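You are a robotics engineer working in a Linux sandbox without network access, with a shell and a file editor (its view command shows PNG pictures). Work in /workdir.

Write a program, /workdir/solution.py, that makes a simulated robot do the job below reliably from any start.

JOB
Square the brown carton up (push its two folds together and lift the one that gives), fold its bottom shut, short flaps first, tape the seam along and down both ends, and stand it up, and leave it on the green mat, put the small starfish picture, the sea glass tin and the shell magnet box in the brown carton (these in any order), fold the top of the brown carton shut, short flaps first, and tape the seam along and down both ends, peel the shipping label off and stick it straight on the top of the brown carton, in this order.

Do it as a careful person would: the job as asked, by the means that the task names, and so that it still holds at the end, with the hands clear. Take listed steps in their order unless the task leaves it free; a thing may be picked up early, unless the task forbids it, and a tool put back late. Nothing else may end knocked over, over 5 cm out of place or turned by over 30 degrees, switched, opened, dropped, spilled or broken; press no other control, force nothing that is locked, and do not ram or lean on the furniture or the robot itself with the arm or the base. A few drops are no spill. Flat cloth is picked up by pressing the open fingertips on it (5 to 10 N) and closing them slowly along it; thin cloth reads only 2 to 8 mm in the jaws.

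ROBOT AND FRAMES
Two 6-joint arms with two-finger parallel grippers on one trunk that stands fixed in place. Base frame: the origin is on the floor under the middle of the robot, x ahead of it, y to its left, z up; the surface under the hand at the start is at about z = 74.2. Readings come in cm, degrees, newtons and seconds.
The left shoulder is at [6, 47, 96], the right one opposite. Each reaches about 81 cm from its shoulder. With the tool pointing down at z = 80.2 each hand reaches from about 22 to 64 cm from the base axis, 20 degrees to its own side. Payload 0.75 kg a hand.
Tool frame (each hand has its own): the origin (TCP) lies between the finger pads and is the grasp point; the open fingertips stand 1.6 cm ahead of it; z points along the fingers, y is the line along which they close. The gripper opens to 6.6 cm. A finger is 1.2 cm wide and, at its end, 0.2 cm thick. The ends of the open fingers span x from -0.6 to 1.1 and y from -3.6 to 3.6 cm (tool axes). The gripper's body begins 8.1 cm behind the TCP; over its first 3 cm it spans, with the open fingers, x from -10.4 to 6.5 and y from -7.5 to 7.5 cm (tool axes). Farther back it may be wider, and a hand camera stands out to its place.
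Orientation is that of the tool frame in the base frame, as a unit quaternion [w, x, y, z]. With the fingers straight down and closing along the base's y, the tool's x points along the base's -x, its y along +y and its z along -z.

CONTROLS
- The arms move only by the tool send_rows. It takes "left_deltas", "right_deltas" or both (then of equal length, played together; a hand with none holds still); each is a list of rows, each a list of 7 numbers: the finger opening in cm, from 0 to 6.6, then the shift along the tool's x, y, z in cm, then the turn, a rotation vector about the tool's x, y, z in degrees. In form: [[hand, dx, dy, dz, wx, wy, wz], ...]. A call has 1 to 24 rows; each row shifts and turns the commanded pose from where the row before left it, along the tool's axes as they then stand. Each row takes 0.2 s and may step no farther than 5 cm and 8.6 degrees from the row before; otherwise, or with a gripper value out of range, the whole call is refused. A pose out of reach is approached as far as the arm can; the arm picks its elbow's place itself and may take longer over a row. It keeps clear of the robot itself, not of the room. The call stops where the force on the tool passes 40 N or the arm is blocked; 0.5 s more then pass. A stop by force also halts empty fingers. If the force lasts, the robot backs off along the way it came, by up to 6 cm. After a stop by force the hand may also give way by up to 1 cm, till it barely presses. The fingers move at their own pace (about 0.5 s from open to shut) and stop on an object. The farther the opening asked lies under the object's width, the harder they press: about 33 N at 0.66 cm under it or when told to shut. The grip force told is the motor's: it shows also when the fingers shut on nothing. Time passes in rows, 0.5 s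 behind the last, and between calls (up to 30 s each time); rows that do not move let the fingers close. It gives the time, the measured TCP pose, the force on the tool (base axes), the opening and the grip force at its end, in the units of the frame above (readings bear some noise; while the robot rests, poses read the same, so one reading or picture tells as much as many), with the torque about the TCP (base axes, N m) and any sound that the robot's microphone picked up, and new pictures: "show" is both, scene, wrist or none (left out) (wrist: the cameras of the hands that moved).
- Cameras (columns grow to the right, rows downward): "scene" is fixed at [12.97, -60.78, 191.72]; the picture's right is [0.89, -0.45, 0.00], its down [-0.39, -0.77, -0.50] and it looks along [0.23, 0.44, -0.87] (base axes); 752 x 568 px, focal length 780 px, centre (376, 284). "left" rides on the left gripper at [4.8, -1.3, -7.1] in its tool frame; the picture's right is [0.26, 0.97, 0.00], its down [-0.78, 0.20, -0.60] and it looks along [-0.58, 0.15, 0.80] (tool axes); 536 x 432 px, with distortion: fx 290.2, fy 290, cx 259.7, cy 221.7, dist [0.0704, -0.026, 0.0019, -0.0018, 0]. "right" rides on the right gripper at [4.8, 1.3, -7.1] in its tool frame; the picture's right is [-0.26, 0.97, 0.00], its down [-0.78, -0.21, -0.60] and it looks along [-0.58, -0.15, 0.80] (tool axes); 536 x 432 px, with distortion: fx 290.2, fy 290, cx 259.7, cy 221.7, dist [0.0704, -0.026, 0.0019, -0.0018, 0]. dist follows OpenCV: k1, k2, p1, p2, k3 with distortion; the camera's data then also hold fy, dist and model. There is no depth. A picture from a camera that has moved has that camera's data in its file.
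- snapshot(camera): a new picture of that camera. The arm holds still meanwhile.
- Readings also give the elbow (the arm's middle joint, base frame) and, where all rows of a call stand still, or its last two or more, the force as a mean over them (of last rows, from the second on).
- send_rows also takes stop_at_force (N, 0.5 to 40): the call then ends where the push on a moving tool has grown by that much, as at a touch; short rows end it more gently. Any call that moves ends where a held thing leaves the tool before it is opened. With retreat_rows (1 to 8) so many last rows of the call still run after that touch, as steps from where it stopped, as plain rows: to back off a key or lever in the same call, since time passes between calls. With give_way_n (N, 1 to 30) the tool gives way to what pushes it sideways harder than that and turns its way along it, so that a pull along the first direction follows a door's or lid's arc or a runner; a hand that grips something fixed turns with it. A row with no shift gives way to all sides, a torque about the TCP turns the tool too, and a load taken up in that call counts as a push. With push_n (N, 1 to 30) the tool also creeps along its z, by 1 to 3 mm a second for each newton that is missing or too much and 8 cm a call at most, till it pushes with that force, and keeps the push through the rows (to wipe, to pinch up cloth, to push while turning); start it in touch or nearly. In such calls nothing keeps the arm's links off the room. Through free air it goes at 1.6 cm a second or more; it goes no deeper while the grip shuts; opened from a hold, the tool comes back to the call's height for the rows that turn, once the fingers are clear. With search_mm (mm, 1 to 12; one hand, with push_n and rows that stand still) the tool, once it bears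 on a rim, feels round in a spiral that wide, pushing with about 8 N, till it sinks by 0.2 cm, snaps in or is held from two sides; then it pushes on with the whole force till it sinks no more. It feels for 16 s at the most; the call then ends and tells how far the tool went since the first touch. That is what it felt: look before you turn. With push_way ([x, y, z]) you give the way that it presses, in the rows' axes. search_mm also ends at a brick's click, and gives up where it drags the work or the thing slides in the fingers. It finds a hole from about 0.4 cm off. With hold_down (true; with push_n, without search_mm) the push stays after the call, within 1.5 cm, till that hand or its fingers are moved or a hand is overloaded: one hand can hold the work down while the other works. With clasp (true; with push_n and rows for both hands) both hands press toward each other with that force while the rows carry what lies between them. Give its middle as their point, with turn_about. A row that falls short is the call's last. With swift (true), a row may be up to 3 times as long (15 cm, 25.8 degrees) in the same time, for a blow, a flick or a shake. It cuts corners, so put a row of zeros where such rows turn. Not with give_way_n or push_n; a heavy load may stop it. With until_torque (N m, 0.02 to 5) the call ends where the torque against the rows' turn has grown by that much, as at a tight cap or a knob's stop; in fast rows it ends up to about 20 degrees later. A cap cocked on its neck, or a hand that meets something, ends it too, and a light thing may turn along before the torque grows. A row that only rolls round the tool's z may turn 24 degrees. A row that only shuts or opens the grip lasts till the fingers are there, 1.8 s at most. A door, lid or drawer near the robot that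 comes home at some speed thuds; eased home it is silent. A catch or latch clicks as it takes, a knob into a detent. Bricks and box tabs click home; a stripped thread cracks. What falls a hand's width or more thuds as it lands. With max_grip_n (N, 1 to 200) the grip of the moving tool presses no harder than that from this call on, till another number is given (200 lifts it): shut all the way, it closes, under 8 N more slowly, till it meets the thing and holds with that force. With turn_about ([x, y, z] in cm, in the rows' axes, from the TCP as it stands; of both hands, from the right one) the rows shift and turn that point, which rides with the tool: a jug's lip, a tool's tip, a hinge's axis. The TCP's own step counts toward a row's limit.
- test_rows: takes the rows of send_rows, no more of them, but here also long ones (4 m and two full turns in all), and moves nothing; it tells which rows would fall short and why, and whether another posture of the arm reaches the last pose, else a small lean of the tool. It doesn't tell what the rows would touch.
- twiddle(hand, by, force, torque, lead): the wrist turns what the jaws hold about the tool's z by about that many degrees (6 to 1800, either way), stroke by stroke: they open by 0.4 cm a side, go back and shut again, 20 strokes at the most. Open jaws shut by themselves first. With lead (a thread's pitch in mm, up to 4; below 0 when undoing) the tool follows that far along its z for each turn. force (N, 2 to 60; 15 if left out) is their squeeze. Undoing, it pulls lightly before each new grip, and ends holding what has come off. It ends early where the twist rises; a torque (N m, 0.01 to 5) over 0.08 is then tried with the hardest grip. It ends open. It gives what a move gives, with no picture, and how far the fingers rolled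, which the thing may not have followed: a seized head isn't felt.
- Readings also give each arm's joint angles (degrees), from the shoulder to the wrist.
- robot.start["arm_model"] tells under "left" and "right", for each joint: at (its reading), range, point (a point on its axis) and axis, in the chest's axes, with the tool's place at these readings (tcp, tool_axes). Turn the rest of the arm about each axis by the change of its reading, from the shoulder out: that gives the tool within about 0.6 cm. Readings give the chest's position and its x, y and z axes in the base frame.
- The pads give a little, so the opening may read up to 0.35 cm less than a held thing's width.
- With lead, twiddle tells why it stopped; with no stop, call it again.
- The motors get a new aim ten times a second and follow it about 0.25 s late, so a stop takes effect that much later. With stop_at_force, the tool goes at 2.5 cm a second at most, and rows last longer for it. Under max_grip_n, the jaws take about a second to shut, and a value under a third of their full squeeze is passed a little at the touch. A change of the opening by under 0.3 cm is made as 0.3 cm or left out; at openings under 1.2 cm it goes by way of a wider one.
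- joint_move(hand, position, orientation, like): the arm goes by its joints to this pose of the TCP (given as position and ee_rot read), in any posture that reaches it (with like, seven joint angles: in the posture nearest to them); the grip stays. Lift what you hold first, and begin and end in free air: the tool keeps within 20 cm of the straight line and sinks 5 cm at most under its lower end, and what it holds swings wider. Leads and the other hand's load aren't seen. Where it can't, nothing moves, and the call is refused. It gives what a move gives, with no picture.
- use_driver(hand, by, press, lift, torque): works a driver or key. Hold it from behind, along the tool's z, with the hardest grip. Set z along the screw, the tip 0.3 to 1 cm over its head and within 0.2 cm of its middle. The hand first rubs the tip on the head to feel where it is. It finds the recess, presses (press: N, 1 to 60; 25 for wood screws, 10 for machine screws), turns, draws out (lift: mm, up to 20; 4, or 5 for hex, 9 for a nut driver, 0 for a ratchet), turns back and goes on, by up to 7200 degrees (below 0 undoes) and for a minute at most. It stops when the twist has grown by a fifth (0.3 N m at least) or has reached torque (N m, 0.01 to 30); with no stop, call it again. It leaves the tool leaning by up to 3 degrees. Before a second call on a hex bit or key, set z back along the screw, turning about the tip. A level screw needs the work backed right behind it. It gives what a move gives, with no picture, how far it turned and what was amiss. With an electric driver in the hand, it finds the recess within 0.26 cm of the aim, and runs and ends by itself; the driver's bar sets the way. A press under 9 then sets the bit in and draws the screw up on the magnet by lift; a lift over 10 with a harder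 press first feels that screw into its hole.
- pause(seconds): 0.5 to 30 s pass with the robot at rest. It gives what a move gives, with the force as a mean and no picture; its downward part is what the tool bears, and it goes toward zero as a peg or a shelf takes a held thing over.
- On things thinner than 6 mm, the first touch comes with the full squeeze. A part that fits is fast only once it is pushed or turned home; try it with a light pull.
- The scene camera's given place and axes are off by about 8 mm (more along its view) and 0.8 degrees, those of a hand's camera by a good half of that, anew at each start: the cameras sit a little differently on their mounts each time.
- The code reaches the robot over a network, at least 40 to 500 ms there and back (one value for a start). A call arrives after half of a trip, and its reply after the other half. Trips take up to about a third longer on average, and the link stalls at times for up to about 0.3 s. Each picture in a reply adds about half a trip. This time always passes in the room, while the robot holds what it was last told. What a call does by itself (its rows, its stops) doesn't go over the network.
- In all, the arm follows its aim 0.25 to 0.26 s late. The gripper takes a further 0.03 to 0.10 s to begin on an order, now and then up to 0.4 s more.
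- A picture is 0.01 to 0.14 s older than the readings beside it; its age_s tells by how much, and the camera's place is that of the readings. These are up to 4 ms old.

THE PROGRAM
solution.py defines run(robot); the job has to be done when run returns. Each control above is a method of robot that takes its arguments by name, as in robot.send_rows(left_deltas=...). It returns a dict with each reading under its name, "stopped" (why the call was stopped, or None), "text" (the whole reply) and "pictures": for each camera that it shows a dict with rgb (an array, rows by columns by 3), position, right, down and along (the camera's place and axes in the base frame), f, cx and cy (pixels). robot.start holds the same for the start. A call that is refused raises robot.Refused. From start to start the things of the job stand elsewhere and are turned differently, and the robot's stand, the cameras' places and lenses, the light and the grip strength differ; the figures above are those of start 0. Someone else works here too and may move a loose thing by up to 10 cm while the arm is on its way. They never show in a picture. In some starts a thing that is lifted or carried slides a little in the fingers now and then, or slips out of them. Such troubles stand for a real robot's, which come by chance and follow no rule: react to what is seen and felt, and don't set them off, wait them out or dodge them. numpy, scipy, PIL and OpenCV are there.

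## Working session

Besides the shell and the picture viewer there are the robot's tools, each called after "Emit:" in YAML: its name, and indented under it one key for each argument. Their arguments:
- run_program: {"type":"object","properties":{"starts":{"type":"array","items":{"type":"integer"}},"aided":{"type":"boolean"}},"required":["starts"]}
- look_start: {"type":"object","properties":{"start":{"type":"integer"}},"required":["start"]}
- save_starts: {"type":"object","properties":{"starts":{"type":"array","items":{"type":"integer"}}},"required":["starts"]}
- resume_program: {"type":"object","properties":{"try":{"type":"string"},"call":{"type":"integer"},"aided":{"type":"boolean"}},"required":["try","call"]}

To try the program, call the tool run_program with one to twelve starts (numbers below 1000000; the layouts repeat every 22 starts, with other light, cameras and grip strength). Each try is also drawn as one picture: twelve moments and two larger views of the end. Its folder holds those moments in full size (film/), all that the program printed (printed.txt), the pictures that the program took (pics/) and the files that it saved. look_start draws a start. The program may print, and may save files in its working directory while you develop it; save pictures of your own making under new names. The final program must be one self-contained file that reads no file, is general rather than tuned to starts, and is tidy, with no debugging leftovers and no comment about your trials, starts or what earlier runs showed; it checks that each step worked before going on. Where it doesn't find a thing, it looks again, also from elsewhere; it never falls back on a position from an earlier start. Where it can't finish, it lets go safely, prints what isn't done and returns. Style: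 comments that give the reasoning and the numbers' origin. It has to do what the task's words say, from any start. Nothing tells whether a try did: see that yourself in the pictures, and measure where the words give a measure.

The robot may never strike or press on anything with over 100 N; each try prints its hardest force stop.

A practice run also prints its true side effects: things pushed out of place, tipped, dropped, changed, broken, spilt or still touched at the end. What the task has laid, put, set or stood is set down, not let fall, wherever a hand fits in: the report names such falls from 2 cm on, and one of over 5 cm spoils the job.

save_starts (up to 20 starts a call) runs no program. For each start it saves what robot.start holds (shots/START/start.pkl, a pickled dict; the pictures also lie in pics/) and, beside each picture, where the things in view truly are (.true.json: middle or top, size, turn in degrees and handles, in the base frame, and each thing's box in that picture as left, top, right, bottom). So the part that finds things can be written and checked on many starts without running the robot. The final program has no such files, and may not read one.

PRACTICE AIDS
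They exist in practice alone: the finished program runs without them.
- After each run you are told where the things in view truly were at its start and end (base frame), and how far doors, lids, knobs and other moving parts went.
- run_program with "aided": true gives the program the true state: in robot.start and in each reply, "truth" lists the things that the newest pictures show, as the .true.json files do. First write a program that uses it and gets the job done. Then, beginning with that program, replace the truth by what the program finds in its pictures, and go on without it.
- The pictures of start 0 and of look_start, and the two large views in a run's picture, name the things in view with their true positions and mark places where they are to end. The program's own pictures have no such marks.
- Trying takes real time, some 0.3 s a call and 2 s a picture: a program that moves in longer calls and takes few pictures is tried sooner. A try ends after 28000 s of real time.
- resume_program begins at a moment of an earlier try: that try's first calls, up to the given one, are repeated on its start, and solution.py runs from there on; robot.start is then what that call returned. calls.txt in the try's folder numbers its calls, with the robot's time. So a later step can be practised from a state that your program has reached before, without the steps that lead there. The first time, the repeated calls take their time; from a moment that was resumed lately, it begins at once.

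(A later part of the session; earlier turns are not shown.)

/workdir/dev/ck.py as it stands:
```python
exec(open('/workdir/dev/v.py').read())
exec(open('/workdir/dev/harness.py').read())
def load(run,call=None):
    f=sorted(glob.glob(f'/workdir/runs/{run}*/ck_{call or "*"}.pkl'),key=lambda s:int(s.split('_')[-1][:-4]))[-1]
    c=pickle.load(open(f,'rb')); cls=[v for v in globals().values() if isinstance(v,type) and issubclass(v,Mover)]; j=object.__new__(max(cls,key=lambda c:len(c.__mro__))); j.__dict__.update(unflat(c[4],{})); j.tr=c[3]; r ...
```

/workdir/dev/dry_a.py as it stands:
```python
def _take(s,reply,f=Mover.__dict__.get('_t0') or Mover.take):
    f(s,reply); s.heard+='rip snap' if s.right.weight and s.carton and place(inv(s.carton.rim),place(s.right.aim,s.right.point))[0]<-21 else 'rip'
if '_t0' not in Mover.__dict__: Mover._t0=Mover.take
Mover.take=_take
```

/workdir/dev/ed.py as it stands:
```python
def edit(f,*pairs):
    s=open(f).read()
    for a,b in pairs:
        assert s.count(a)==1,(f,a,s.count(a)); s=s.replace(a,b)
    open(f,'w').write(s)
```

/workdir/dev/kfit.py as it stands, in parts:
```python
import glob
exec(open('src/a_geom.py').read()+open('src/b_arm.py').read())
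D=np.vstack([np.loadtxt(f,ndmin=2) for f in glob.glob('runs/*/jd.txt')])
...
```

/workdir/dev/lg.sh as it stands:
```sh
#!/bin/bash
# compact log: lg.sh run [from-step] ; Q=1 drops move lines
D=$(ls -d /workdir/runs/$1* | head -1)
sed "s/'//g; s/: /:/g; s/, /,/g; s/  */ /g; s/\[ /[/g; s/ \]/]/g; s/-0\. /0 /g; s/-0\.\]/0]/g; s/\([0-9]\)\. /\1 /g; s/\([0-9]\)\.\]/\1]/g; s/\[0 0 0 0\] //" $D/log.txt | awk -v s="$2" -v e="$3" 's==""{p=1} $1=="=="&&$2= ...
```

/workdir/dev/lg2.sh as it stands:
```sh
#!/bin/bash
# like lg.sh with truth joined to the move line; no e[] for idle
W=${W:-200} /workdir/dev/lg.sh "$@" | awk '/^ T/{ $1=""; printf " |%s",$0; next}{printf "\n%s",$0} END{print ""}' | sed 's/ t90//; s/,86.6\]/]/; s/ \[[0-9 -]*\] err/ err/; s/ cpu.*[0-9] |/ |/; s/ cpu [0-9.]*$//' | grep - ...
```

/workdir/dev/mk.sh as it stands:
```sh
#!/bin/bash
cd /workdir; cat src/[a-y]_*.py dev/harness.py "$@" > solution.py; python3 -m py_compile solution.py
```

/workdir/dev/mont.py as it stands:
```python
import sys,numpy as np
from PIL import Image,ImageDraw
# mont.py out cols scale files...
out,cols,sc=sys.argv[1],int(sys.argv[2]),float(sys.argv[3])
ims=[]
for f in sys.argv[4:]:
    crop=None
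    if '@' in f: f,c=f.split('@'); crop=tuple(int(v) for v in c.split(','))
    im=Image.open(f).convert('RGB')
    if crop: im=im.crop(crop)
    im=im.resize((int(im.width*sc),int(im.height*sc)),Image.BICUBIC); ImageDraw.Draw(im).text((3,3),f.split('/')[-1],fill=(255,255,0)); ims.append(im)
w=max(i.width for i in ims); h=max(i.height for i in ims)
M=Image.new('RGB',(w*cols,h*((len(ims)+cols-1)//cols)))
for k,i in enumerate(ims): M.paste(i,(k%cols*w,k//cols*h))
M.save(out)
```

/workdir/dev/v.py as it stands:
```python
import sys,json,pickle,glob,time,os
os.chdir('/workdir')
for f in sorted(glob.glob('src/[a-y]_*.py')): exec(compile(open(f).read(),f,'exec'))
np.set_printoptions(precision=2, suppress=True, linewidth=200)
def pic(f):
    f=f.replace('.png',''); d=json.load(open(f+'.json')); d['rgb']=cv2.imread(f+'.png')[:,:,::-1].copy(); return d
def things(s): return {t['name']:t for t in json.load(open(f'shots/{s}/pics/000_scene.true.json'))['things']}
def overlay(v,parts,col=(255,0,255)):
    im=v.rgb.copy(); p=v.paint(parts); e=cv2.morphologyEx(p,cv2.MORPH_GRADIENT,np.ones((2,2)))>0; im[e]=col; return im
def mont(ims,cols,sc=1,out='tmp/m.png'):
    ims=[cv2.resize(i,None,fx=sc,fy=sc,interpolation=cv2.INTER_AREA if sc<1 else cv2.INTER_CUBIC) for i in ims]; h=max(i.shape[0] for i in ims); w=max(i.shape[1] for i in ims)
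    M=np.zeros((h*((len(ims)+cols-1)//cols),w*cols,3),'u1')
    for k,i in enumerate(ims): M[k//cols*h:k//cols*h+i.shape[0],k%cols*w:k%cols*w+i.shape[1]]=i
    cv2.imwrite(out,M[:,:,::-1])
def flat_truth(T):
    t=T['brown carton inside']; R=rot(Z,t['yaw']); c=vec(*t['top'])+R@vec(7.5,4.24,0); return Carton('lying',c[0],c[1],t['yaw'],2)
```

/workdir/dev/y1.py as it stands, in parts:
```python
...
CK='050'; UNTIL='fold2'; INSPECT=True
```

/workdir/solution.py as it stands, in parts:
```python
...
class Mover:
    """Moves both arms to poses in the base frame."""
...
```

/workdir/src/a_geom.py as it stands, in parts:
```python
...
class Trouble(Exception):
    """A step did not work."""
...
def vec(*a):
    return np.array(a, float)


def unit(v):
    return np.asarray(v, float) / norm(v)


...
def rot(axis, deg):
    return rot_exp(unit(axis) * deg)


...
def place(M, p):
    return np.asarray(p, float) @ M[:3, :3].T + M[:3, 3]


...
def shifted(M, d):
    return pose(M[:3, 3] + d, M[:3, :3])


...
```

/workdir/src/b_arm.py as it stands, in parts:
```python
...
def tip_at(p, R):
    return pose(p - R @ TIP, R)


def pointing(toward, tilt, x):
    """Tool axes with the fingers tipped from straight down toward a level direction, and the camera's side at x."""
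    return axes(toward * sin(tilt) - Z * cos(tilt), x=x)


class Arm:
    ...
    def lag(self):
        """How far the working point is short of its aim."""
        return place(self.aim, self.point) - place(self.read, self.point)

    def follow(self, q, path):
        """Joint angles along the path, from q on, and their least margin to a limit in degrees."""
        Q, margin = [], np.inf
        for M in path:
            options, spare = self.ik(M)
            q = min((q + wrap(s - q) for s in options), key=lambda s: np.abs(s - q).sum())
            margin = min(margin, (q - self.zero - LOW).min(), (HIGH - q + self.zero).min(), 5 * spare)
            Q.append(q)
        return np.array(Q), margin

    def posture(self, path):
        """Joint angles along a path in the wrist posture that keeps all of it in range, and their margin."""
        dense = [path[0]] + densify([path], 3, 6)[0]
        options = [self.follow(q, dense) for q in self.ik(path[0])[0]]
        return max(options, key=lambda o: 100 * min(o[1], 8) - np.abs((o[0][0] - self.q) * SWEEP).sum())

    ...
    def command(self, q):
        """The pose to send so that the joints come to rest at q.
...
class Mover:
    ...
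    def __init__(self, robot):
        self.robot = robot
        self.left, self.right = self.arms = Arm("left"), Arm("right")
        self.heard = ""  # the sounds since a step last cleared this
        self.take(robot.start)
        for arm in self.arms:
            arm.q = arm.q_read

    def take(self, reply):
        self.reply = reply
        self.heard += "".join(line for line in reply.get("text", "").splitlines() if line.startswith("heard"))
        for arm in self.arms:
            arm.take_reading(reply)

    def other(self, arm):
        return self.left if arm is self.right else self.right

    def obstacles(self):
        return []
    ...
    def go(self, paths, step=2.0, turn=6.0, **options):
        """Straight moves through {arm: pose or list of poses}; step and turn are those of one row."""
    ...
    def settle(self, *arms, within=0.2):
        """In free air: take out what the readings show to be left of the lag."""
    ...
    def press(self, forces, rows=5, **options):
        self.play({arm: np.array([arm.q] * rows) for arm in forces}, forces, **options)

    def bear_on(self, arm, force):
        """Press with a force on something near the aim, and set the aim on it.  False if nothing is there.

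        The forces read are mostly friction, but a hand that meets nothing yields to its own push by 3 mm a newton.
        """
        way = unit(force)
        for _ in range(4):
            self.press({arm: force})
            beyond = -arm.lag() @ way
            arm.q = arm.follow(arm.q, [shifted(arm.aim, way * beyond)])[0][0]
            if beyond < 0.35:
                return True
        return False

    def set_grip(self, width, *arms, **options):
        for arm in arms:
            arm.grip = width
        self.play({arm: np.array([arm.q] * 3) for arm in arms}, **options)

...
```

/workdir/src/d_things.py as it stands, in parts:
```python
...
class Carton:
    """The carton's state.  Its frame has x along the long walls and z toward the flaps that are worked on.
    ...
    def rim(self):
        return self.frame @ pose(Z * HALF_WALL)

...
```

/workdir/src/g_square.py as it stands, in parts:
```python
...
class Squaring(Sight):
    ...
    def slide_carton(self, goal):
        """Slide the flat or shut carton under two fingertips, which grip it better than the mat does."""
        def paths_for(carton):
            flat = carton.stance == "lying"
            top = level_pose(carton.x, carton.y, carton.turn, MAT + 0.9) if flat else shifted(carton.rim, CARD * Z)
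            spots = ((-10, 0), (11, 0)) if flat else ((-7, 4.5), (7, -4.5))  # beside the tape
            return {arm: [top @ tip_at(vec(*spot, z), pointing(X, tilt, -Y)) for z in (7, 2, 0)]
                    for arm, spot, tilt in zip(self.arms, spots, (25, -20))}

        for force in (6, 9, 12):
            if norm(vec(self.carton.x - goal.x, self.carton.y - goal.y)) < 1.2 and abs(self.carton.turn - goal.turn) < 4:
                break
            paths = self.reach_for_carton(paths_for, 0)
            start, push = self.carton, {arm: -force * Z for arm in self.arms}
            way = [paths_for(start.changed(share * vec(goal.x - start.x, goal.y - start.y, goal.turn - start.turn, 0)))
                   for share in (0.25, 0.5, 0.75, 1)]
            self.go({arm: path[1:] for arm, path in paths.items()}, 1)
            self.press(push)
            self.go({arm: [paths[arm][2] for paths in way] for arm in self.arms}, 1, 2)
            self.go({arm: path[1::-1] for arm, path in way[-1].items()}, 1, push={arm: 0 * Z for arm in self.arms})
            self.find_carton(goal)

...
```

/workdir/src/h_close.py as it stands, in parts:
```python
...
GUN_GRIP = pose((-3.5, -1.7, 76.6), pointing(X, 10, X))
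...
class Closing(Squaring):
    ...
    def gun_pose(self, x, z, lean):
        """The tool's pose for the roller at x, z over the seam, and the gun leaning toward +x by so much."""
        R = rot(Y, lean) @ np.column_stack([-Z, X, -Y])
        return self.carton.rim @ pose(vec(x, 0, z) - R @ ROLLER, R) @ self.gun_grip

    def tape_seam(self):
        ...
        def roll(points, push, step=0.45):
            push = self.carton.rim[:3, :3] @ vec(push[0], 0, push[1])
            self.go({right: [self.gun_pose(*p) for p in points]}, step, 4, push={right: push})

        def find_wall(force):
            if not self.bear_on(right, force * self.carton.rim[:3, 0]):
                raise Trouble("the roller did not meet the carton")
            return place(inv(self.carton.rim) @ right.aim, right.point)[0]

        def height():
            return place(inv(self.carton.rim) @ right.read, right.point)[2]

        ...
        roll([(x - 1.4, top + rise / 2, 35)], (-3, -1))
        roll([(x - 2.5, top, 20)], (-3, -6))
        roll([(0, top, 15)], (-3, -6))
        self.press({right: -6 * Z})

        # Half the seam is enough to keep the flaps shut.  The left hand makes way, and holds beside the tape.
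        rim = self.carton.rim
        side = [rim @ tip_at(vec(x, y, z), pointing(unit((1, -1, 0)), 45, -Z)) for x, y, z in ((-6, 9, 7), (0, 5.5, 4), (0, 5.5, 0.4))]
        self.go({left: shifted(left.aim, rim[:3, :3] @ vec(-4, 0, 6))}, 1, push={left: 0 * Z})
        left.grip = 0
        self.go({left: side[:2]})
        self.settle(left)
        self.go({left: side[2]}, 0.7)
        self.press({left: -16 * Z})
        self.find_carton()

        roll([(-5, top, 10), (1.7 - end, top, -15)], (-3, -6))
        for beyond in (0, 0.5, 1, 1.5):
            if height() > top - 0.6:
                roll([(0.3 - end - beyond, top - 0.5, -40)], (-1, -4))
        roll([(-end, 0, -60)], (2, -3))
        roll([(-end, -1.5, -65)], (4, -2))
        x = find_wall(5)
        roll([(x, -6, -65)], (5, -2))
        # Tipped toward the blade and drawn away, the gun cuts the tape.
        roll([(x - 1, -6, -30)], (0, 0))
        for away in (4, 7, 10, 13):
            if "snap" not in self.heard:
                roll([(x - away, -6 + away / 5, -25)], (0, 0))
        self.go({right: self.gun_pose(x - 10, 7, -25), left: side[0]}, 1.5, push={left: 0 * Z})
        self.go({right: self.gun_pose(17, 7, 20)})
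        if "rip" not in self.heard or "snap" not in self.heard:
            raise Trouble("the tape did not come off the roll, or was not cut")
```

```bash
cd /workdir; dev/lg2.sh 052 | tail -100
```

```text
resumed /workdir/runs/050_start15/ck_245.pkl tape 0.0
== tape call 245 t 548
 carton [43.8 -4.1] turn -48.8 skew 90 err [0.2 -0.1] turn -0.8 skew 1 agree 0.98 misfit 872 | bb:90 bt:-2 fb:90 lb:90 lw:89 rb:90 C[37.9,-9.0] y-48 G[77.7 24.8 -89.9] tw-150,124
257 r[53.4 -14.9 86.8] e[0 0.2 0.7] F[0 1 -3] g2.2 | bb:90 bt:-2 fb:90 lb:90 lw:89 rb:90 C[37.9,-9.0] y-48 G[0.8 -0.2 -0.2] tw0,-1
261 r[52.6 -14 85.6] e[0.2 0 -0.5] F[5 0 -6] g2.2 | bb:90 bt:-2 fb:90 lb:90 lw:89 rb:90 C[37.9,-9.0] y-48 G[1.0 -0.2 -0.3] tw1,-3
262 r[52.6 -13.9 85.6] e[0.2 0 -0.5] F[5 -1 -6] g2.2 | bb:90 bt:-2 fb:90 lb:90 lw:89 rb:90 C[37.9,-9.0] y-48 G[1.0 -0.2 -0.3] tw0,-3
263 r[52.5 -14.1 86.6] e[0 -0.1 -0.3] F[2 -1 -6] g2.2 | bb:90 bt:-2 fb:90 lb:90 lw:89 rb:90 C[37.9,-9.0] y-48 G[1.0 -0.2 -0.3] tw1,-3
264 r[52.7 -14 91.4] e[0.2 0 0] F[2 -3 -6] g2.2 | bb:90 bt:-2 fb:90 lb:90 lw:89 rb:90 C[37.9,-9.0] y-48 G[1.1 -0.2 -0.3] tw1,-3
265 r[52.3 -13.5 93.3] e[0 0.4 0.6] F[4 0 -6] g2.2
266 r[51.3 -12.5 93.5] e[-0.2 0.4 -0.1] F[4 0 -4] g2.2 | bb:90 bt:-2 fb:90 lb:90 lw:89 rb:90 C[37.9,-9.0] y-48 G[0.9 -0.2 -0.3] tw1,-3
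267 !! heard:rip
267 r[50.8 -11.8 93.4] e[0 0.3 0.6] F[6 0 4] g2.2 | bb:90 bt:-2 fb:90 lb:90 lw:89 rb:90 C[37.9,-9.0] y-48 G[0.8 -0.2 -0.3] tw0,-3
268 !! heard:rip,rip,rip
268 r[44.8 -4.8 93.3] e[-0.3 0.8 0.6] F[3 1 3] g2.2 | bb:90 bt:-3 fb:90 lb:90 lw:89 rb:90 C[37.9,-9.0] y-48 G[0.8 -0.2 -0.1] tw-0,-0
269 !! heard:rip
269 r[43.3 -3.4 93.2] e[-0.5 0.7 0.4] F[3 2 3] g2.2 | bb:90 bt:-3 fb:90 lb:90 lw:89 rb:90 C[37.9,-9.0] y-48 G[0.7 -0.3 -0.1] tw0,0
270 r[43.4 -3.6 93.2] e[-0.4 0.5 0.4] F[1 2 1] g2.2 | bb:90 bt:-3 fb:90 lb:90 lw:89 rb:90 C[37.9,-9.0] y-48 G[0.8 -0.3 -0.0] tw-1,0
271 !! heard:rip
271 l[36.6 4.6 97.8] e[0.1 0 0] F[2 -3 -1] g6.6 | bb:90 fb:90 lb:90 lw:89 rb:90 C[38.3,-8.2] y-43 G[0.7 0.0 -0.1] tw-1,0
272 l[48 -0.5 95.9] e[0.1 -0.1 0.5] F[-4 3 -1] g2.2
274 l[47.8 -0.6 92.1] e[-0.1 -0.1 0.3] F[1 -1 3] g0 | bb:90 fb:90 lb:90 lw:89 rb:90 C[38.3,-8.2] y-43 G[0.7 0.0 -0.1] tw-1,-0
275 l[47.7 -0.6 92] e[-0.2 -0.1 0.2] F[2 -2 19] g0 | bb:90 fb:90 lb:90 lw:89 rb:90 C[38.3,-8.2] y-43 G[0.7 -0.1 0.0] tw-1,0
 carton [43.7 -3.0] turn -42.8 skew 90 err [0.2 -0.3] turn 0.2 skew 1 agree 0.97 misfit 2953
278 !! heard:rip,rip
278 r[39.3 1.6 93.2] e[0 0.5 0.6] F[0 -3 6] g2.2 | bb:90 fb:90 lb:90 lw:89 rb:90 C[38.3,-8.2] y-43 G[0.8 -0.3 -0.0] tw-2,0
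279 !! heard:rip,rip
279 r[36.2 4.3 93.3] e[-0.2 0.5 0.8] F[-1 -4 5] g2.2 | bb:90 fb:90 lb:90 lw:89 rb:90 C[38.3,-8.1] y-43 G[0.6 -0.2 -0.0] tw-1,1
280 r[35 5 92.8] e[-0.8 0.6 0.1] F[-1 -2 2] g2.2 | bb:90 fb:90 lb:90 lw:89 rb:90 C[38.4,-8.1] y-43 G[0.6 -0.2 0.0] tw-1,1
281 !! heard:rip
281 r[34.2 5.6 91.8] e[-0.6 0.3 -0.5] F[-1 -2 -2] g2.2 | bb:90 fb:90 lb:90 lw:89 rb:90 C[38.4,-8.0] y-43 G[0.6 -0.2 -0.0] tw-1,1
282 r[34.1 5.8 91.1] e[-0.4 0.3 -0.3] F[-4 -1 1] g2.2 | bb:90 fb:90 lb:90 lw:89 rb:90 C[38.4,-8.0] y-43 G[0.5 -0.0 -0.0] tw-1,1
283 r[34.3 6.1 90.8] e[-0.2 0.5 0.9] F[-6 3 3] g2.2 | bb:90 fb:90 lb:90 lw:89 rb:90 C[38.5,-8.0] y-43 G[0.4 -0.1 0.0] tw-0,2
284 r[34.3 6 90.8] e[-0.3 0.5 0.9] F[-5 3 1] g2.2 | bb:90 fb:90 lb:90 lw:89 rb:90 C[38.4,-8.1] y-43 G[0.5 -0.0 0.1] tw-0,2
285 !! heard:rip
285 r[34.1 5.8 84.9] e[-0.1 -0.1 -0.5] F[-5 4 0] g2.2 | bb:90 fb:90 lb:90 lw:89 rb:90 C[38.4,-8.1] y-43 G[0.4 -0.1 0.1] tw-1,2
286 r[33 6.9 85] e[-0.5 0.4 -0.3] F[-1 6 -3] g2.2 | bb:90 fb:90 lb:90 lw:89 rb:90 C[38.5,-8.1] y-43 G[0.5 -0.3 0.0] tw-1,1
287 r[33 7 85] e[-0.4 0.4 -0.4] F[-2 6 -5] g2.2 | bb:90 fb:90 lb:90 lw:89 rb:90 C[38.5,-8.1] y-43 G[0.5 -0.2 0.1] tw-1,2
288 r[31.3 8.4 85.6] e[0.1 -0.2 -0.6] F[-1 1 -6] g2.2 | bb:90 fb:90 lb:90 lw:89 rb:90 C[38.5,-8.1] y-43 G[0.6 -0.2 0.0] tw-1,2
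289 r[29.3 10.5 86.8] e[0.3 -0.2 0] F[-1 -4 -4] g2.2
290 !! heard:snap
290 r[27 12.5 87.2] e[0.2 -0.2 -0.2] F[0 -5 -4] g2.2 | bb:90 fb:90 lb:90 lw:89 rb:90 C[38.5,-8.1] y-43 G[0.6 -0.2 0.1] tw-1,2
291 l[46.7 6.3 98.1] e[0.1 0 -0.3] F[5 -3 0] g0 r[26.8 12.7 97.4] e[0 0 -1] F[0 4 -4] g2.2 | bb:90 fb:90 lb:90 lw:89 rb:90 C[38.3,-6.5] y-42 G[0.6 -0.3 0.0] tw-1,2
292 r[51.7 -9.8 97.7] e[1.1 -0.4 0.1] F[-4 -2 -4] g2.2 | bb:90 fb:90 lb:90 lw:89 rb:90 C[38.3,-6.5] y-42 G[0.7 -0.2 -0.1] tw-0,1
293 r[57.2 -15.2 98.5] e[1 -0.6 0.1] F[-5 -2 -5] g2.2 | bb:90 fb:90 lb:90 lw:89 rb:90 C[38.3,-6.5] y-42 G[0.7 -0.2 -0.0] tw-0,1
== back call 293 t 667
294 !! right hand out of reach,approached as far as the arm can:row 15 (row 15:joint 6 at its end (1 is at the shoulder); short by 1.3 cm and 7.0 degrees)
301 r[59.9 -46.5 79.4] e[0.7 0 1] F[0 1 0] g2.2 | bb:90 fb:90 lb:90 lw:89 rb:90 C[38.3,-6.5] y-42 G[0.8 0.2 -0.6] tw0,-8
303 r[59.2 -46.7 76.8] e[-0.1 -0.2 -0.1] F[-3 -1 7] g2.2 | bb:90 fb:90 lb:90 lw:89 rb:90 C[38.3,-6.5] y-42 G[0.6 0.2 -0.0] tw0,0
304 r[41.8 -43.4 74.6] e[-0.3 0 -0.3] F[1 0 1] g5 | bb:90 fb:90 lb:90 lw:89 rb:90 C[38.3,-6.5] y-42
305 r[41.7 -43.3 83.3] e[-0.4 0.2 -0.6] F[0 0 -2] g5
 carton [43.6 -1.2] turn -41.8 skew 90 err [0.1 -0.3] turn 0.2 skew 1 agree 0.99 misfit 1279 | C[38.3,-6.5] y-42
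== turn call 311 t 708
 File "solution.py",line 1574,in g
 try:return f(s,*a,**k)
 File "solution.py",line 449,in travel
 raise Trouble("the path is out of the %s arms range" % arm.name)
<run_path>.Trouble:the path is out of the right arms range
```

```bash
cd /workdir; ls runs/052_start15/pics | grep png | tr '\n' ' '; python3 dev/mont.py tmp/m.png 2 1.2 $(ls runs/052_start15/pics/*left.png | tail -1) "$(ls runs/052_start15/pics/*scene.png | tail -1)@180,80,600,460"
```

```text
302_scene.png 324_scene.png 360_scene.png 363_left.png 367_right.png 
```

View /workdir/tmp/m.png

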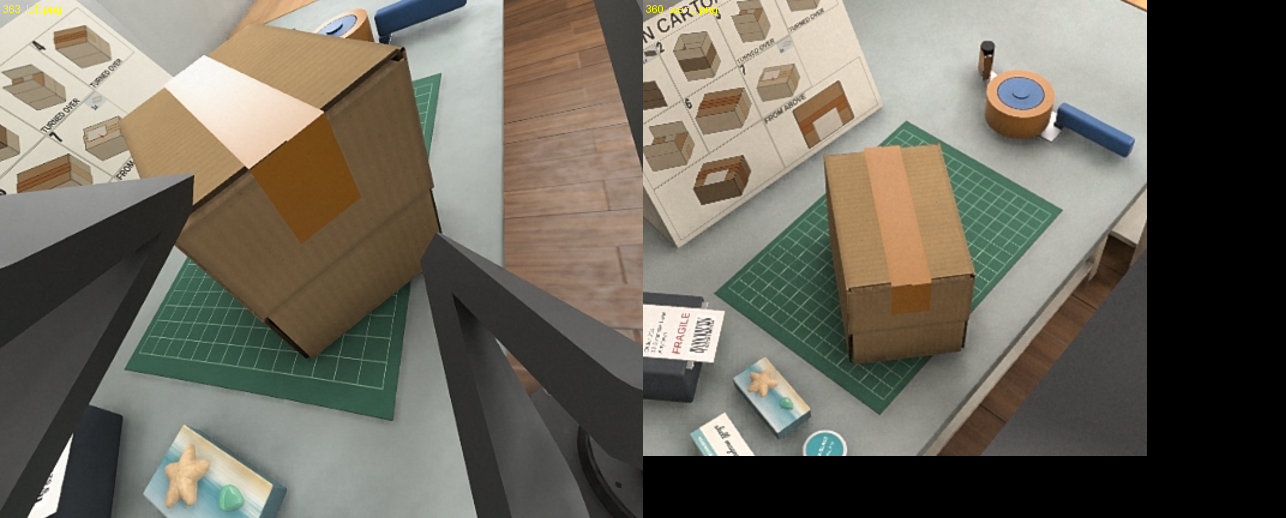

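View /workdir/runs/052_start15/pics/367_right.png

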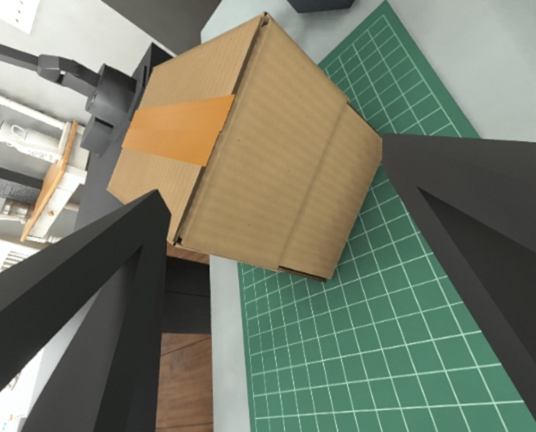

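```bash
cd /workdir; dev/lg2.sh 050 gun tape; python3 - <<'E'
exec(open('dev/ck.py').read())
j=load('050',245); R=j.right
print('grip',j.gun_grip, GUN_GRIP, j.gun_home[:2,3])
for p in ((12.55,-5.3,48),(12.55,0,60),(0,1.4,15),(-12.55,-1.5,-65),(-12.55,-6,-65)):
    q=R.posture([j.gun_pose(*p)])[0][0]; C=[]
    for d in np.eye(3):
        R.q=q; R.push=0*Z; a=place(R.command(q),R.point); R.push=j.carton.rim[:3,:3]@d; b=place(R.command(q),R.point); C.append(j.carton.rim[:3,:3].T@(b-a))
    print(p,q.round(),np.array(C).round(2).tolist())
E
```

```text
== gun call 235 t 530
 spot tape gun 0.92 [44.9 -41.5] 5 err [-0.2 -0.1] 1
241 r[42.6 -43.4 78.4] e[0.5 0.1 0.4] F[0 0 1] g5 | bb:90 fb:90 ft:3 lb:90 lw:89 rb:90 C[37.9,-8.9] y-48
243 r[42.1 -43.5 75] e[0 -0.1 -0.1] F[1 0 1] g5
244 r[42.1 -43.6 74.9] e[-0.1 -0.1 -0.2] F[-1 0 7] g2.2
245 r[59.1 -46.8 90.4] e[-0.2 -0.2 -0.7] F[0 1 -6] g2.2
== tape call 245 t 548
grip [[ 1.   0.   0.2 -3.5]
 [ 0.  -1.  -0.  -1.7]
 [ 0.2  0.  -1.  76.4]
 [ 0.   0.   0.   1. ]] [[ 1.   0.   0.2 -3.5]
 [ 0.  -1.   0.  -1.7]
 [ 0.2  0.  -1.  76.6]
 [ 0.   0.   0.   1. ]] [ 45.1 -41.7]
(12.55, -5.3, 48) [ 10.  35.  95. 123.  49. -91.] [[0.25, 0.01, -0.04], [0.01, 0.05, 0.09], [-0.03, 0.05, 0.29]]
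(12.55, 0, 60) [  7.  35.  92. 119.  51. -75.] [[0.23, 0.01, -0.02], [0.01, 0.04, 0.07], [-0.02, 0.03, 0.32]]
(0, 1.4, 15) [  38.   10.  105.  158.   16. -144.] [[0.31, 0.01, -0.08], [0.01, 0.05, 0.09], [-0.06, 0.06, 0.26]]
(-12.55, -1.5, -65) [  86.   44.   68.   79.  -54. -131.] [[0.28, 0.04, 0.04], [0.04, 0.06, 0.06], [0.07, 0.05, 0.29]]
(-12.55, -6, -65) [  86.   49.   69.   75.  -56. -124.] [[0.28, 0.03, 0.03], [0.04, 0.07, 0.07], [0.06, 0.06, 0.28]]
```

```bash
cd /workdir; cat > /tmp/t.py <<'E'
exec(open('dev/ck.py').read())
j=load('052',311); j.robot=None
for matx in (37.8,42.8,47.8):
  for st in ('on flaps','on bottom'):
    print(matx,st)
    for arm,spot,tilt in zip(j.arms,((-7,4.5),(7,-4.5)),(25,-20)):
        res={}
        for name,R in [('%d/%d'%(t,a),pointing(X,tilt*t/20,rot(Z,a)@X)) for t in (0,10,20,35) for a in range(0,360,45)]:
            m=99
            for dx,dy,dt in ((0,0,0),(2,3,10),(-2,-2,-8)):
                cs=[Carton(st,max(40,matx-4)+dx,-4+dy,-52+dt),Carton(st,max(38,matx-6),2,-85)]
                path=[c.rim@tip_at(vec(*spot,z),R) for c,z in ((cs[0],7),(cs[0],0.3),(cs[1],0.3),(cs[1],7))]
                m=min(m,arm.posture(path)[1])
            res[name]=round(m)
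        print(' ',arm.name,sorted(res.items(),key=lambda kv:-kv[1])[:9])
E
python3 /tmp/t.py
```

```text
37.8 on flaps
  left [('35/180', 51), ('35/225', 51), ('35/270', 50), ('20/135', 46), ('20/180', 46), ('20/225', 46), ('20/270', 46), ('35/135', 33), ('20/315', 32)]
  right [('0/45', 8), ('0/0', 7), ('0/180', 7), ('10/45', 7), ('0/225', 6), ('0/270', 6), ('0/315', 6), ('10/0', 6), ('10/180', 6)]
37.8 on bottom
  left [('35/180', 43), ('20/135', 40), ('20/180', 40), ('20/225', 40), ('20/270', 40), ('10/90', 34), ('10/270', 34), ('10/135', 33), ('10/180', 33)]
  right [('0/45', 21), ('0/0', 20), ('0/180', 20), ('10/45', 20), ('0/225', 19), ('0/270', 19), ('0/315', 19), ('10/0', 19), ('10/180', 19)]
42.8 on flaps
  left [('35/180', 51), ('35/225', 51), ('35/270', 50), ('20/135', 46), ('20/180', 46), ('20/225', 46), ('20/270', 46), ('35/135', 33), ('20/315', 32)]
  right [('0/45', 8), ('0/0', 7), ('0/180', 7), ('10/45', 7), ('0/225', 6), ('0/270', 6), ('0/315', 6), ('10/0', 6), ('10/180', 6)]
42.8 on bottom
  left [('35/180', 43), ('20/135', 40), ('20/180', 40), ('20/225', 40), ('20/270', 40), ('10/90', 34), ('10/270', 34), ('10/135', 33), ('10/180', 33)]
  right [('0/45', 21), ('0/0', 20), ('0/180', 20), ('10/45', 20), ('0/225', 19), ('0/270', 19), ('0/315', 19), ('10/0', 19), ('10/180', 19)]
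47.8 on flaps
  left [('35/180', 46), ('35/225', 46), ('35/270', 46), ('20/270', 37), ('20/315', 37), ('20/135', 36), ('20/180', 36), ('20/225', 36), ('35/135', 34)]
  right [('0/0', -5), ('0/45', -5), ('0/90', -6), ('0/135', -6), ('0/180', -6), ('0/225', -6), ('0/315', -6), ('10/45', -6), ('0/270', -7)]
47.8 on bottom
  left [('35/180', 39), ('35/225', 38), ('20/135', 36), ('20/180', 36), ('20/225', 36), ('20/270', 36), ('20/315', 36), ('10/315', 28), ('10/90', 27)]
  right [('0/45', 8), ('0/0', 7), ('0/180', 7), ('0/225', 6), ('0/270', 6), ('0/315', 6), ('10/45', 6), ('10/0', 5), ('10/90', 5)]
```

```bash
cd /workdir; cat > /tmp/e.py <<'E'
import sys; sys.path.insert(0,'dev')
from ed import edit
s=open('src/b_arm.py').read()
a=s.index('    def bear_on('); b=s.index('    def set_grip(')
s=s[:a]+'''    def feel(self, arm, way, reach):
        """Step along a way till the hand falls behind, and leave the aim at the touch.  False if nothing is there.

        The forces read are mostly friction; 5 mm of lag are about 2 N.
        """
        first, lags = arm.aim, []
        for gone in np.arange(0.8, reach, 0.35):
            self.go({arm: shifted(first, way * gone)}, 0.2)
            lags.append(arm.lag() @ way)
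            if lags[-1] > min(lags[-4:]) + 0.5:
                arm.q = arm.follow(arm.q, [shifted(first, way * (gone - lags[-1] + min(lags[-4:])))])[0][0]
                return True
        return False

    def let_up(self, *arms):
        """End a push before the hands move on, or they would drag what they pressed."""
        self.go({arm: shifted(arm.aim, -0.8 * unit(arm.push)) for arm in arms}, 0.3, push={arm: 0 * Z for arm in arms})

'''+s[b:]
s=s.replace('''    def follow(self, q, path):''','''    def reaching(self, point, tilt=25):
        """The easiest pose with the fingertips at a point: tipped away from the shoulder."""
        away = unit((point - self.shoulder) * (1, 1, 0))
        return tip_at(point, pointing(away, tilt, -away))

    def follow(self, q, path):''')
open('src/b_arm.py','w').write(s)
edit('src/g_square.py',('''            return {arm: [top @ tip_at(vec(*spot, z), pointing(X, tilt, -Y)) for z in (7, 2, 0)]
                    for arm, spot, tilt in zip(self.arms, spots, (25, -20))}''','''            return {arm: [arm.reaching(place(top, (*spot, z))) for z in (6, 2, 0)] for arm, spot in zip(self.arms, spots)}'''),
('''            self.go({arm: path[1::-1] for arm, path in way[-1].items()}, 1, push={arm: 0 * Z for arm in self.arms})
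''','''            self.let_up(*self.arms)
            self.go({arm: path[0] for arm, path in way[-1].items()})
'''))
edit('src/h_close.py',
('''        def find_wall(force):
            if not self.bear_on(right, force * self.carton.rim[:3, 0]):
                raise Trouble("the roller did not meet the carton")
''','''        def find_wall(way):
            if not self.feel(right, way * self.carton.rim[:3, 0], 4):
                raise Trouble("the roller did not meet the carton")
'''),
('''        self.heard = ""
        roll([(end + 2, -5.3, 48)], (0, 0), 1)
        self.settle(right)
        roll([(end + 0.5, -5.3, 48)], (-2, 0))
        x = find_wall(-4.5)
        roll([(x, -4.5, 50)], (-4.5, 2))  # the tape pulls back with about 3 N as it comes off the roll
        roll([(x, 0, 60)], (-4.5, 3))
        for rise in (0, 0.5, 1, 1.5):
            if height() < top - 0.4:
                roll([(x - 0.2, top + rise, 50)], (-3, 3))
        roll([(x - 1.4, top + rise / 2, 35)], (-3, -1))
        roll([(x - 2.5, top, 20)], (-3, -6))
        roll([(0, top, 15)], (-3, -6))
        self.press({right: -6 * Z})
''','''        roll([(end + 2.3, -5, 45)], (0, 0), 1)
        self.settle(right)
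        x, self.heard = find_wall(-1), ""
        for force in (6.5, 8.5, 10):
            roll([(x, -5, 45)], (-force, 0))
            roll([(x, -4, 47)], (-force, 2))  # the tape pulls back with about 3 N as it comes off the roll
            roll([(x, -0.3, 55)], (-force, 3))
            if "rip" in self.heard:
                break
            roll([(x + 1, -1, 55), (x + 1, -5, 45)], (0, 0))
        else:
            raise Trouble("the tape does not stick")
        roll([(x, 0.5, 55)], (-5, 3))
        for _ in range(3):
            roll([(x - 0.2, top + 0.2 + max(0, right.lag()[2]), 50)], (-3, 3))
            if height() > top - 0.2:
                break
        roll([(x - 1.4, top + 0.3, 35)], (-3, -1))
        roll([(x - 2.5, top, 20)], (-3, -7))
        roll([(0, top, 15)], (-3, -7))
        self.press({right: -6 * Z})
        top = height()
'''),
('''        self.go({left: shifted(left.aim, rim[:3, :3] @ vec(-4, 0, 6))}, 1, push={left: 0 * Z})
''','''        self.let_up(left)
        self.go({left: [shifted(left.aim, 2 * Z), shifted(left.aim, rim[:3, :3] @ vec(-4, 0, 6))]}, 1)
'''),
('''(1.7 - end, top, -15)], (-3, -6))''','''(1.7 - end, top, -15)], (-3, -7))'''),
('''        roll([(-end, 0, -60)], (2, -3))
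        roll([(-end, -1.5, -65)], (4, -2))
        x = find_wall(5)
        roll([(x, -6, -65)], (5, -2))
''','''        roll([(-end - 1.2, -0.6, -65)], (0, 0))
        x = find_wall(1)
        roll([(x, -0.8, -65)], (6, -1))
        roll([(x, -5.8, -65)], (6, -3))
'''),
('''        self.go({right: self.gun_pose(x - 10, 7, -25), left: side[0]}, 1.5, push={left: 0 * Z})
        self.go({right: self.gun_pose(17, 7, 20)})
        if "rip" not in self.heard or "snap" not in self.heard:
            raise Trouble("the tape did not come off the roll, or was not cut")
''','''        if "snap" not in self.heard:
            raise Trouble("the tape was not cut")
        self.let_up(left)
        self.go({right: [self.gun_pose(x - 10, z, -25) for z in (0, 7)], left: side[1::-1]}, 1.5)
        self.go({right: self.gun_pose(17, 7, 20)})
'''))
E
python3 /tmp/e.py; sed -i "s/^CK=.*/CK=None; UNTIL=None; INSPECT=False/" dev/y1.py; dev/mk.sh dev/y1.py;  M=8 C=1.5 timeout 550 python3 dev/dry.py 0 1 15;  sed -i "s/^CK=.*/CK='050'; UNTIL='fold2'; INSPECT=True/" dev/y1.py; dev/mk.sh dev/y1.py
```

```text
0 7s cpu == tape call 83 t 227 square_up.l:7/2.5 take_gun.r:18/-4.1
  File "/workdir/solution.py", line 1389, in tape_seam
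    x, self.heard = find_wall(-1), ""
                    ~~~~~~~~~^^^^
  File "/workdir/solution.py", line 1381, in find_wall
    raise Trouble("the roller did not meet the carton")
<run_path>.Trouble: the roller did not meet the carton


1 6s cpu == tape call 81 t 218 square_up.l:7/2.5 take_gun.r:7/-2.0
  File "/workdir/solution.py", line 1389, in tape_seam
    x, self.heard = find_wall(-1), ""
                    ~~~~~~~~~^^^^
  File "/workdir/solution.py", line 1381, in find_wall
    raise Trouble("the roller did not meet the carton")
<run_path>.Trouble: the roller did not meet the carton


15 6s cpu == tape call 81 t 216 square_up.l:9/0.9 fold_shut.l:6/13.5 take_gun.r:13/-2.0 tape_seam.r:40/0.4
  File "/workdir/solution.py", line 1389, in tape_seam
    x, self.heard = find_wall(-1), ""
                    ~~~~~~~~~^^^^
  File "/workdir/solution.py", line 1381, in find_wall
    raise Trouble("the roller did not meet the carton")
<run_path>.Trouble: the roller did not meet the carton
```

```bash
cd /workdir; cat >> dev/dry_a.py <<'E'
Mover.feel=lambda s,arm,way,reach,*a,**k:(s.go({arm:shifted(arm.aim,way*reach/2)}),True)[1]
E
cat > dev/dr.sh <<'E'
#!/bin/bash
# dry run from the very start, leaving solution.py as it was
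cd /workdir; cp solution.py /tmp/keep.py; sed "s/^CK=.*/CK=None; UNTIL=${U:-None}; INSPECT=False/" dev/y1.py > /tmp/y.py; dev/mk.sh /tmp/y.py; M=${M:-8} C=${C:-1} timeout 560 python3 dev/dry.py "$@"; cp /tmp/keep.py solution.py
E
cat > dev/set.sh <<'E'
#!/bin/bash
# set.sh CK UNTIL INSPECT
cd /workdir; sed -i "s/^CK=.*/CK=$1; UNTIL=${2:-None}; INSPECT=${3:-False}/" dev/y1.py; dev/mk.sh dev/y1.py
E
chmod +x dev/*.sh; dev/dr.sh 0 1 15; dev/set.sh "'050'" "'fold2'" True
```

```text
0 15s cpu == end call 258 t 691 square_up.l:7/2.5 fold_shut.r:29/-0.8 take_gun.r:18/-4.1 tape_seam.r:11/-1.7 back.r:19/-4.6
1 12s cpu == end call 258 t 685 square_up.l:7/2.5 fold_shut.r:29/-0.8 take_gun.r:7/-2.0 tape_seam.r:11/-1.7 back.r:8/-3.4
15 17s cpu == end call 262 t 693 square_up.l:9/0.9 fold_shut.l:6/4.6 take_gun.r:13/-2.0 tape_seam.r:10/-2.1 back.r:14/-3.4
```

Emit:
resume_program:
  try: "050_start15"
  call: 245
  aided: true

```text
start 15: the program ran to its end; ended at 840 s after 137 calls; force stops 1, the hardest at 40 N; side effects: order carton is still touched; order carton right is still touched; order carton front bottom is still touched; picture: runs/053_start15/film.png
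truly, at the start (base frame, cm): brown carton middle [44.1, -5.3, 74.4], turned -108.0 degrees; green mat top [47.8, -6.5, 74.2], turned -90.0 degrees; small starfish picture middle [44.9, 22.7, 75.6], turned -11.0 degrees; brown carton inside top [40.1, -4.0, 82.0], turned -108.0 degrees; sea glass tin middle [34.0, 24.7, 75.8], turned -68.0 degrees; shell magnet box middle [43.9, 32.1, 75.6], turned 165.0 degrees; shipping label middle [58.0, 25.9, 81.5], turned -56.0 degrees; brown carton front bottom flap middle [35.9, -2.6, 74.4], turned to 0.0 degrees (shut 90.0, open 0.0); brown carton left bottom flap middle [37.3, 0.6, 75.0], turned to 0.0 degrees (shut 90.0, open 0.0); brown carton back bottom flap middle [31.3, -16.9, 75.3], turned to 0.0 degrees (shut 90.0, open 0.0); brown carton left wall middle [45.2, -1.9, 75.0], turned to 2.0 degrees (shut 90.0, open 0.0); brown carton back wall middle [39.5, -19.5, 75.3], turned to 178.0 degrees (shut 90.0, open 0.0); brown carton front top flap middle [52.3, -7.9, 74.4], turned to 0.0 degrees (shut 90.0, open 0.0); brown carton left top flap middle [53.0, -4.4, 75.0], turned to 0.0 degrees (shut 90.0, open 0.0); brown carton back top flap middle [47.7, -22.2, 75.3], turned to 0.0 degrees (shut 90.0, open 0.0); label feeder middle [60.1, 27.3, 77.7], turned -56.0 degrees
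truly, at the end (base frame, cm): brown carton middle [39.4, 2.5, 86.6], turned -78.0 degrees; small starfish picture middle [44.9, 22.7, 75.6], turned -11.0 degrees; brown carton inside top [46.9, 4.0, 90.7], turned -78.0 degrees; sea glass tin middle [34.0, 24.7, 75.8], turned -68.0 degrees; shell magnet box middle [43.9, 32.1, 75.6], turned 165.0 degrees; shipping label middle [58.0, 25.9, 81.5], turned -56.0 degrees; brown carton left bottom flap middle [45.4, 11.1, 91.0], turned to 89.9 degrees (shut 90.0, open 0.0); brown carton right wall middle [49.2, -7.0, 86.5], turned to 89.2 degrees (shut 90.0, open 0.0); brown carton left wall middle [44.7, 14.9, 86.5], turned to 89.2 degrees (shut 90.0, open 0.0); brown carton right top flap middle [49.1, -7.1, 78.3], turned to -1.3 degrees (shut 90.0, open 0.0); brown carton right bottom flap middle [48.5, -3.3, 91.0], turned to 89.9 degrees (shut 90.0, open 0.0); brown carton front bottom flap middle [43.1, 3.2, 91.4], turned to 90.2 degrees (shut 90.0, open 0.0); brown carton back bottom flap middle [50.7, 4.6, 91.3], turned to 90.2 degrees (shut 90.0, open 0.0); brown carton front top flap middle [39.1, 2.4, 78.0], turned to -2.0 degrees (shut 90.0, open 0.0); brown carton left top flap middle [44.6, 14.8, 78.3], turned to 0.0 degrees (shut 90.0, open 0.0); brown carton back wall middle [54.4, 5.4, 86.5], turned to 90.8 degrees (shut 90.0, open 0.0)
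truly, parts that move: brown carton front bottom flap turns from 90 (shut) to 0 (open) degrees: 0 at the start, 0 to 90.3 on the way, 90.2 at the end; brown carton left bottom flap turns from 90 (shut) to 0 (open) degrees: 0 at the start, 0 to 90 on the way, 89.9 at the end; brown carton back bottom flap turns from 90 (shut) to 0 (open) degrees: 0 at the start, 0 to 90.3 on the way, 90.2 at the end; brown carton left wall turns from 90 (shut) to 0 (open) degrees: 2 at the start, 2 to 89.3 on the way, 89.2 at the end; brown carton back wall turns from 90 (shut) to 0 (open) degrees: 178 at the start, 90.7 to 178 on the way, 90.8 at the end; brown carton front top flap turns from 90 (shut) to 0 (open) degrees: 0 at the start, -6.9 to 0.6 on the way, -2 at the end; brown carton left top flap turns from 90 (shut) to 0 (open) degrees: 0 at the start, 0 to 0 on the way, 0 at the end; brown carton back top flap turns from 90 (shut) to 0 (open) degrees: 0 at the start, -2.3 to 11.8 on the way, 11.8 at the end
```

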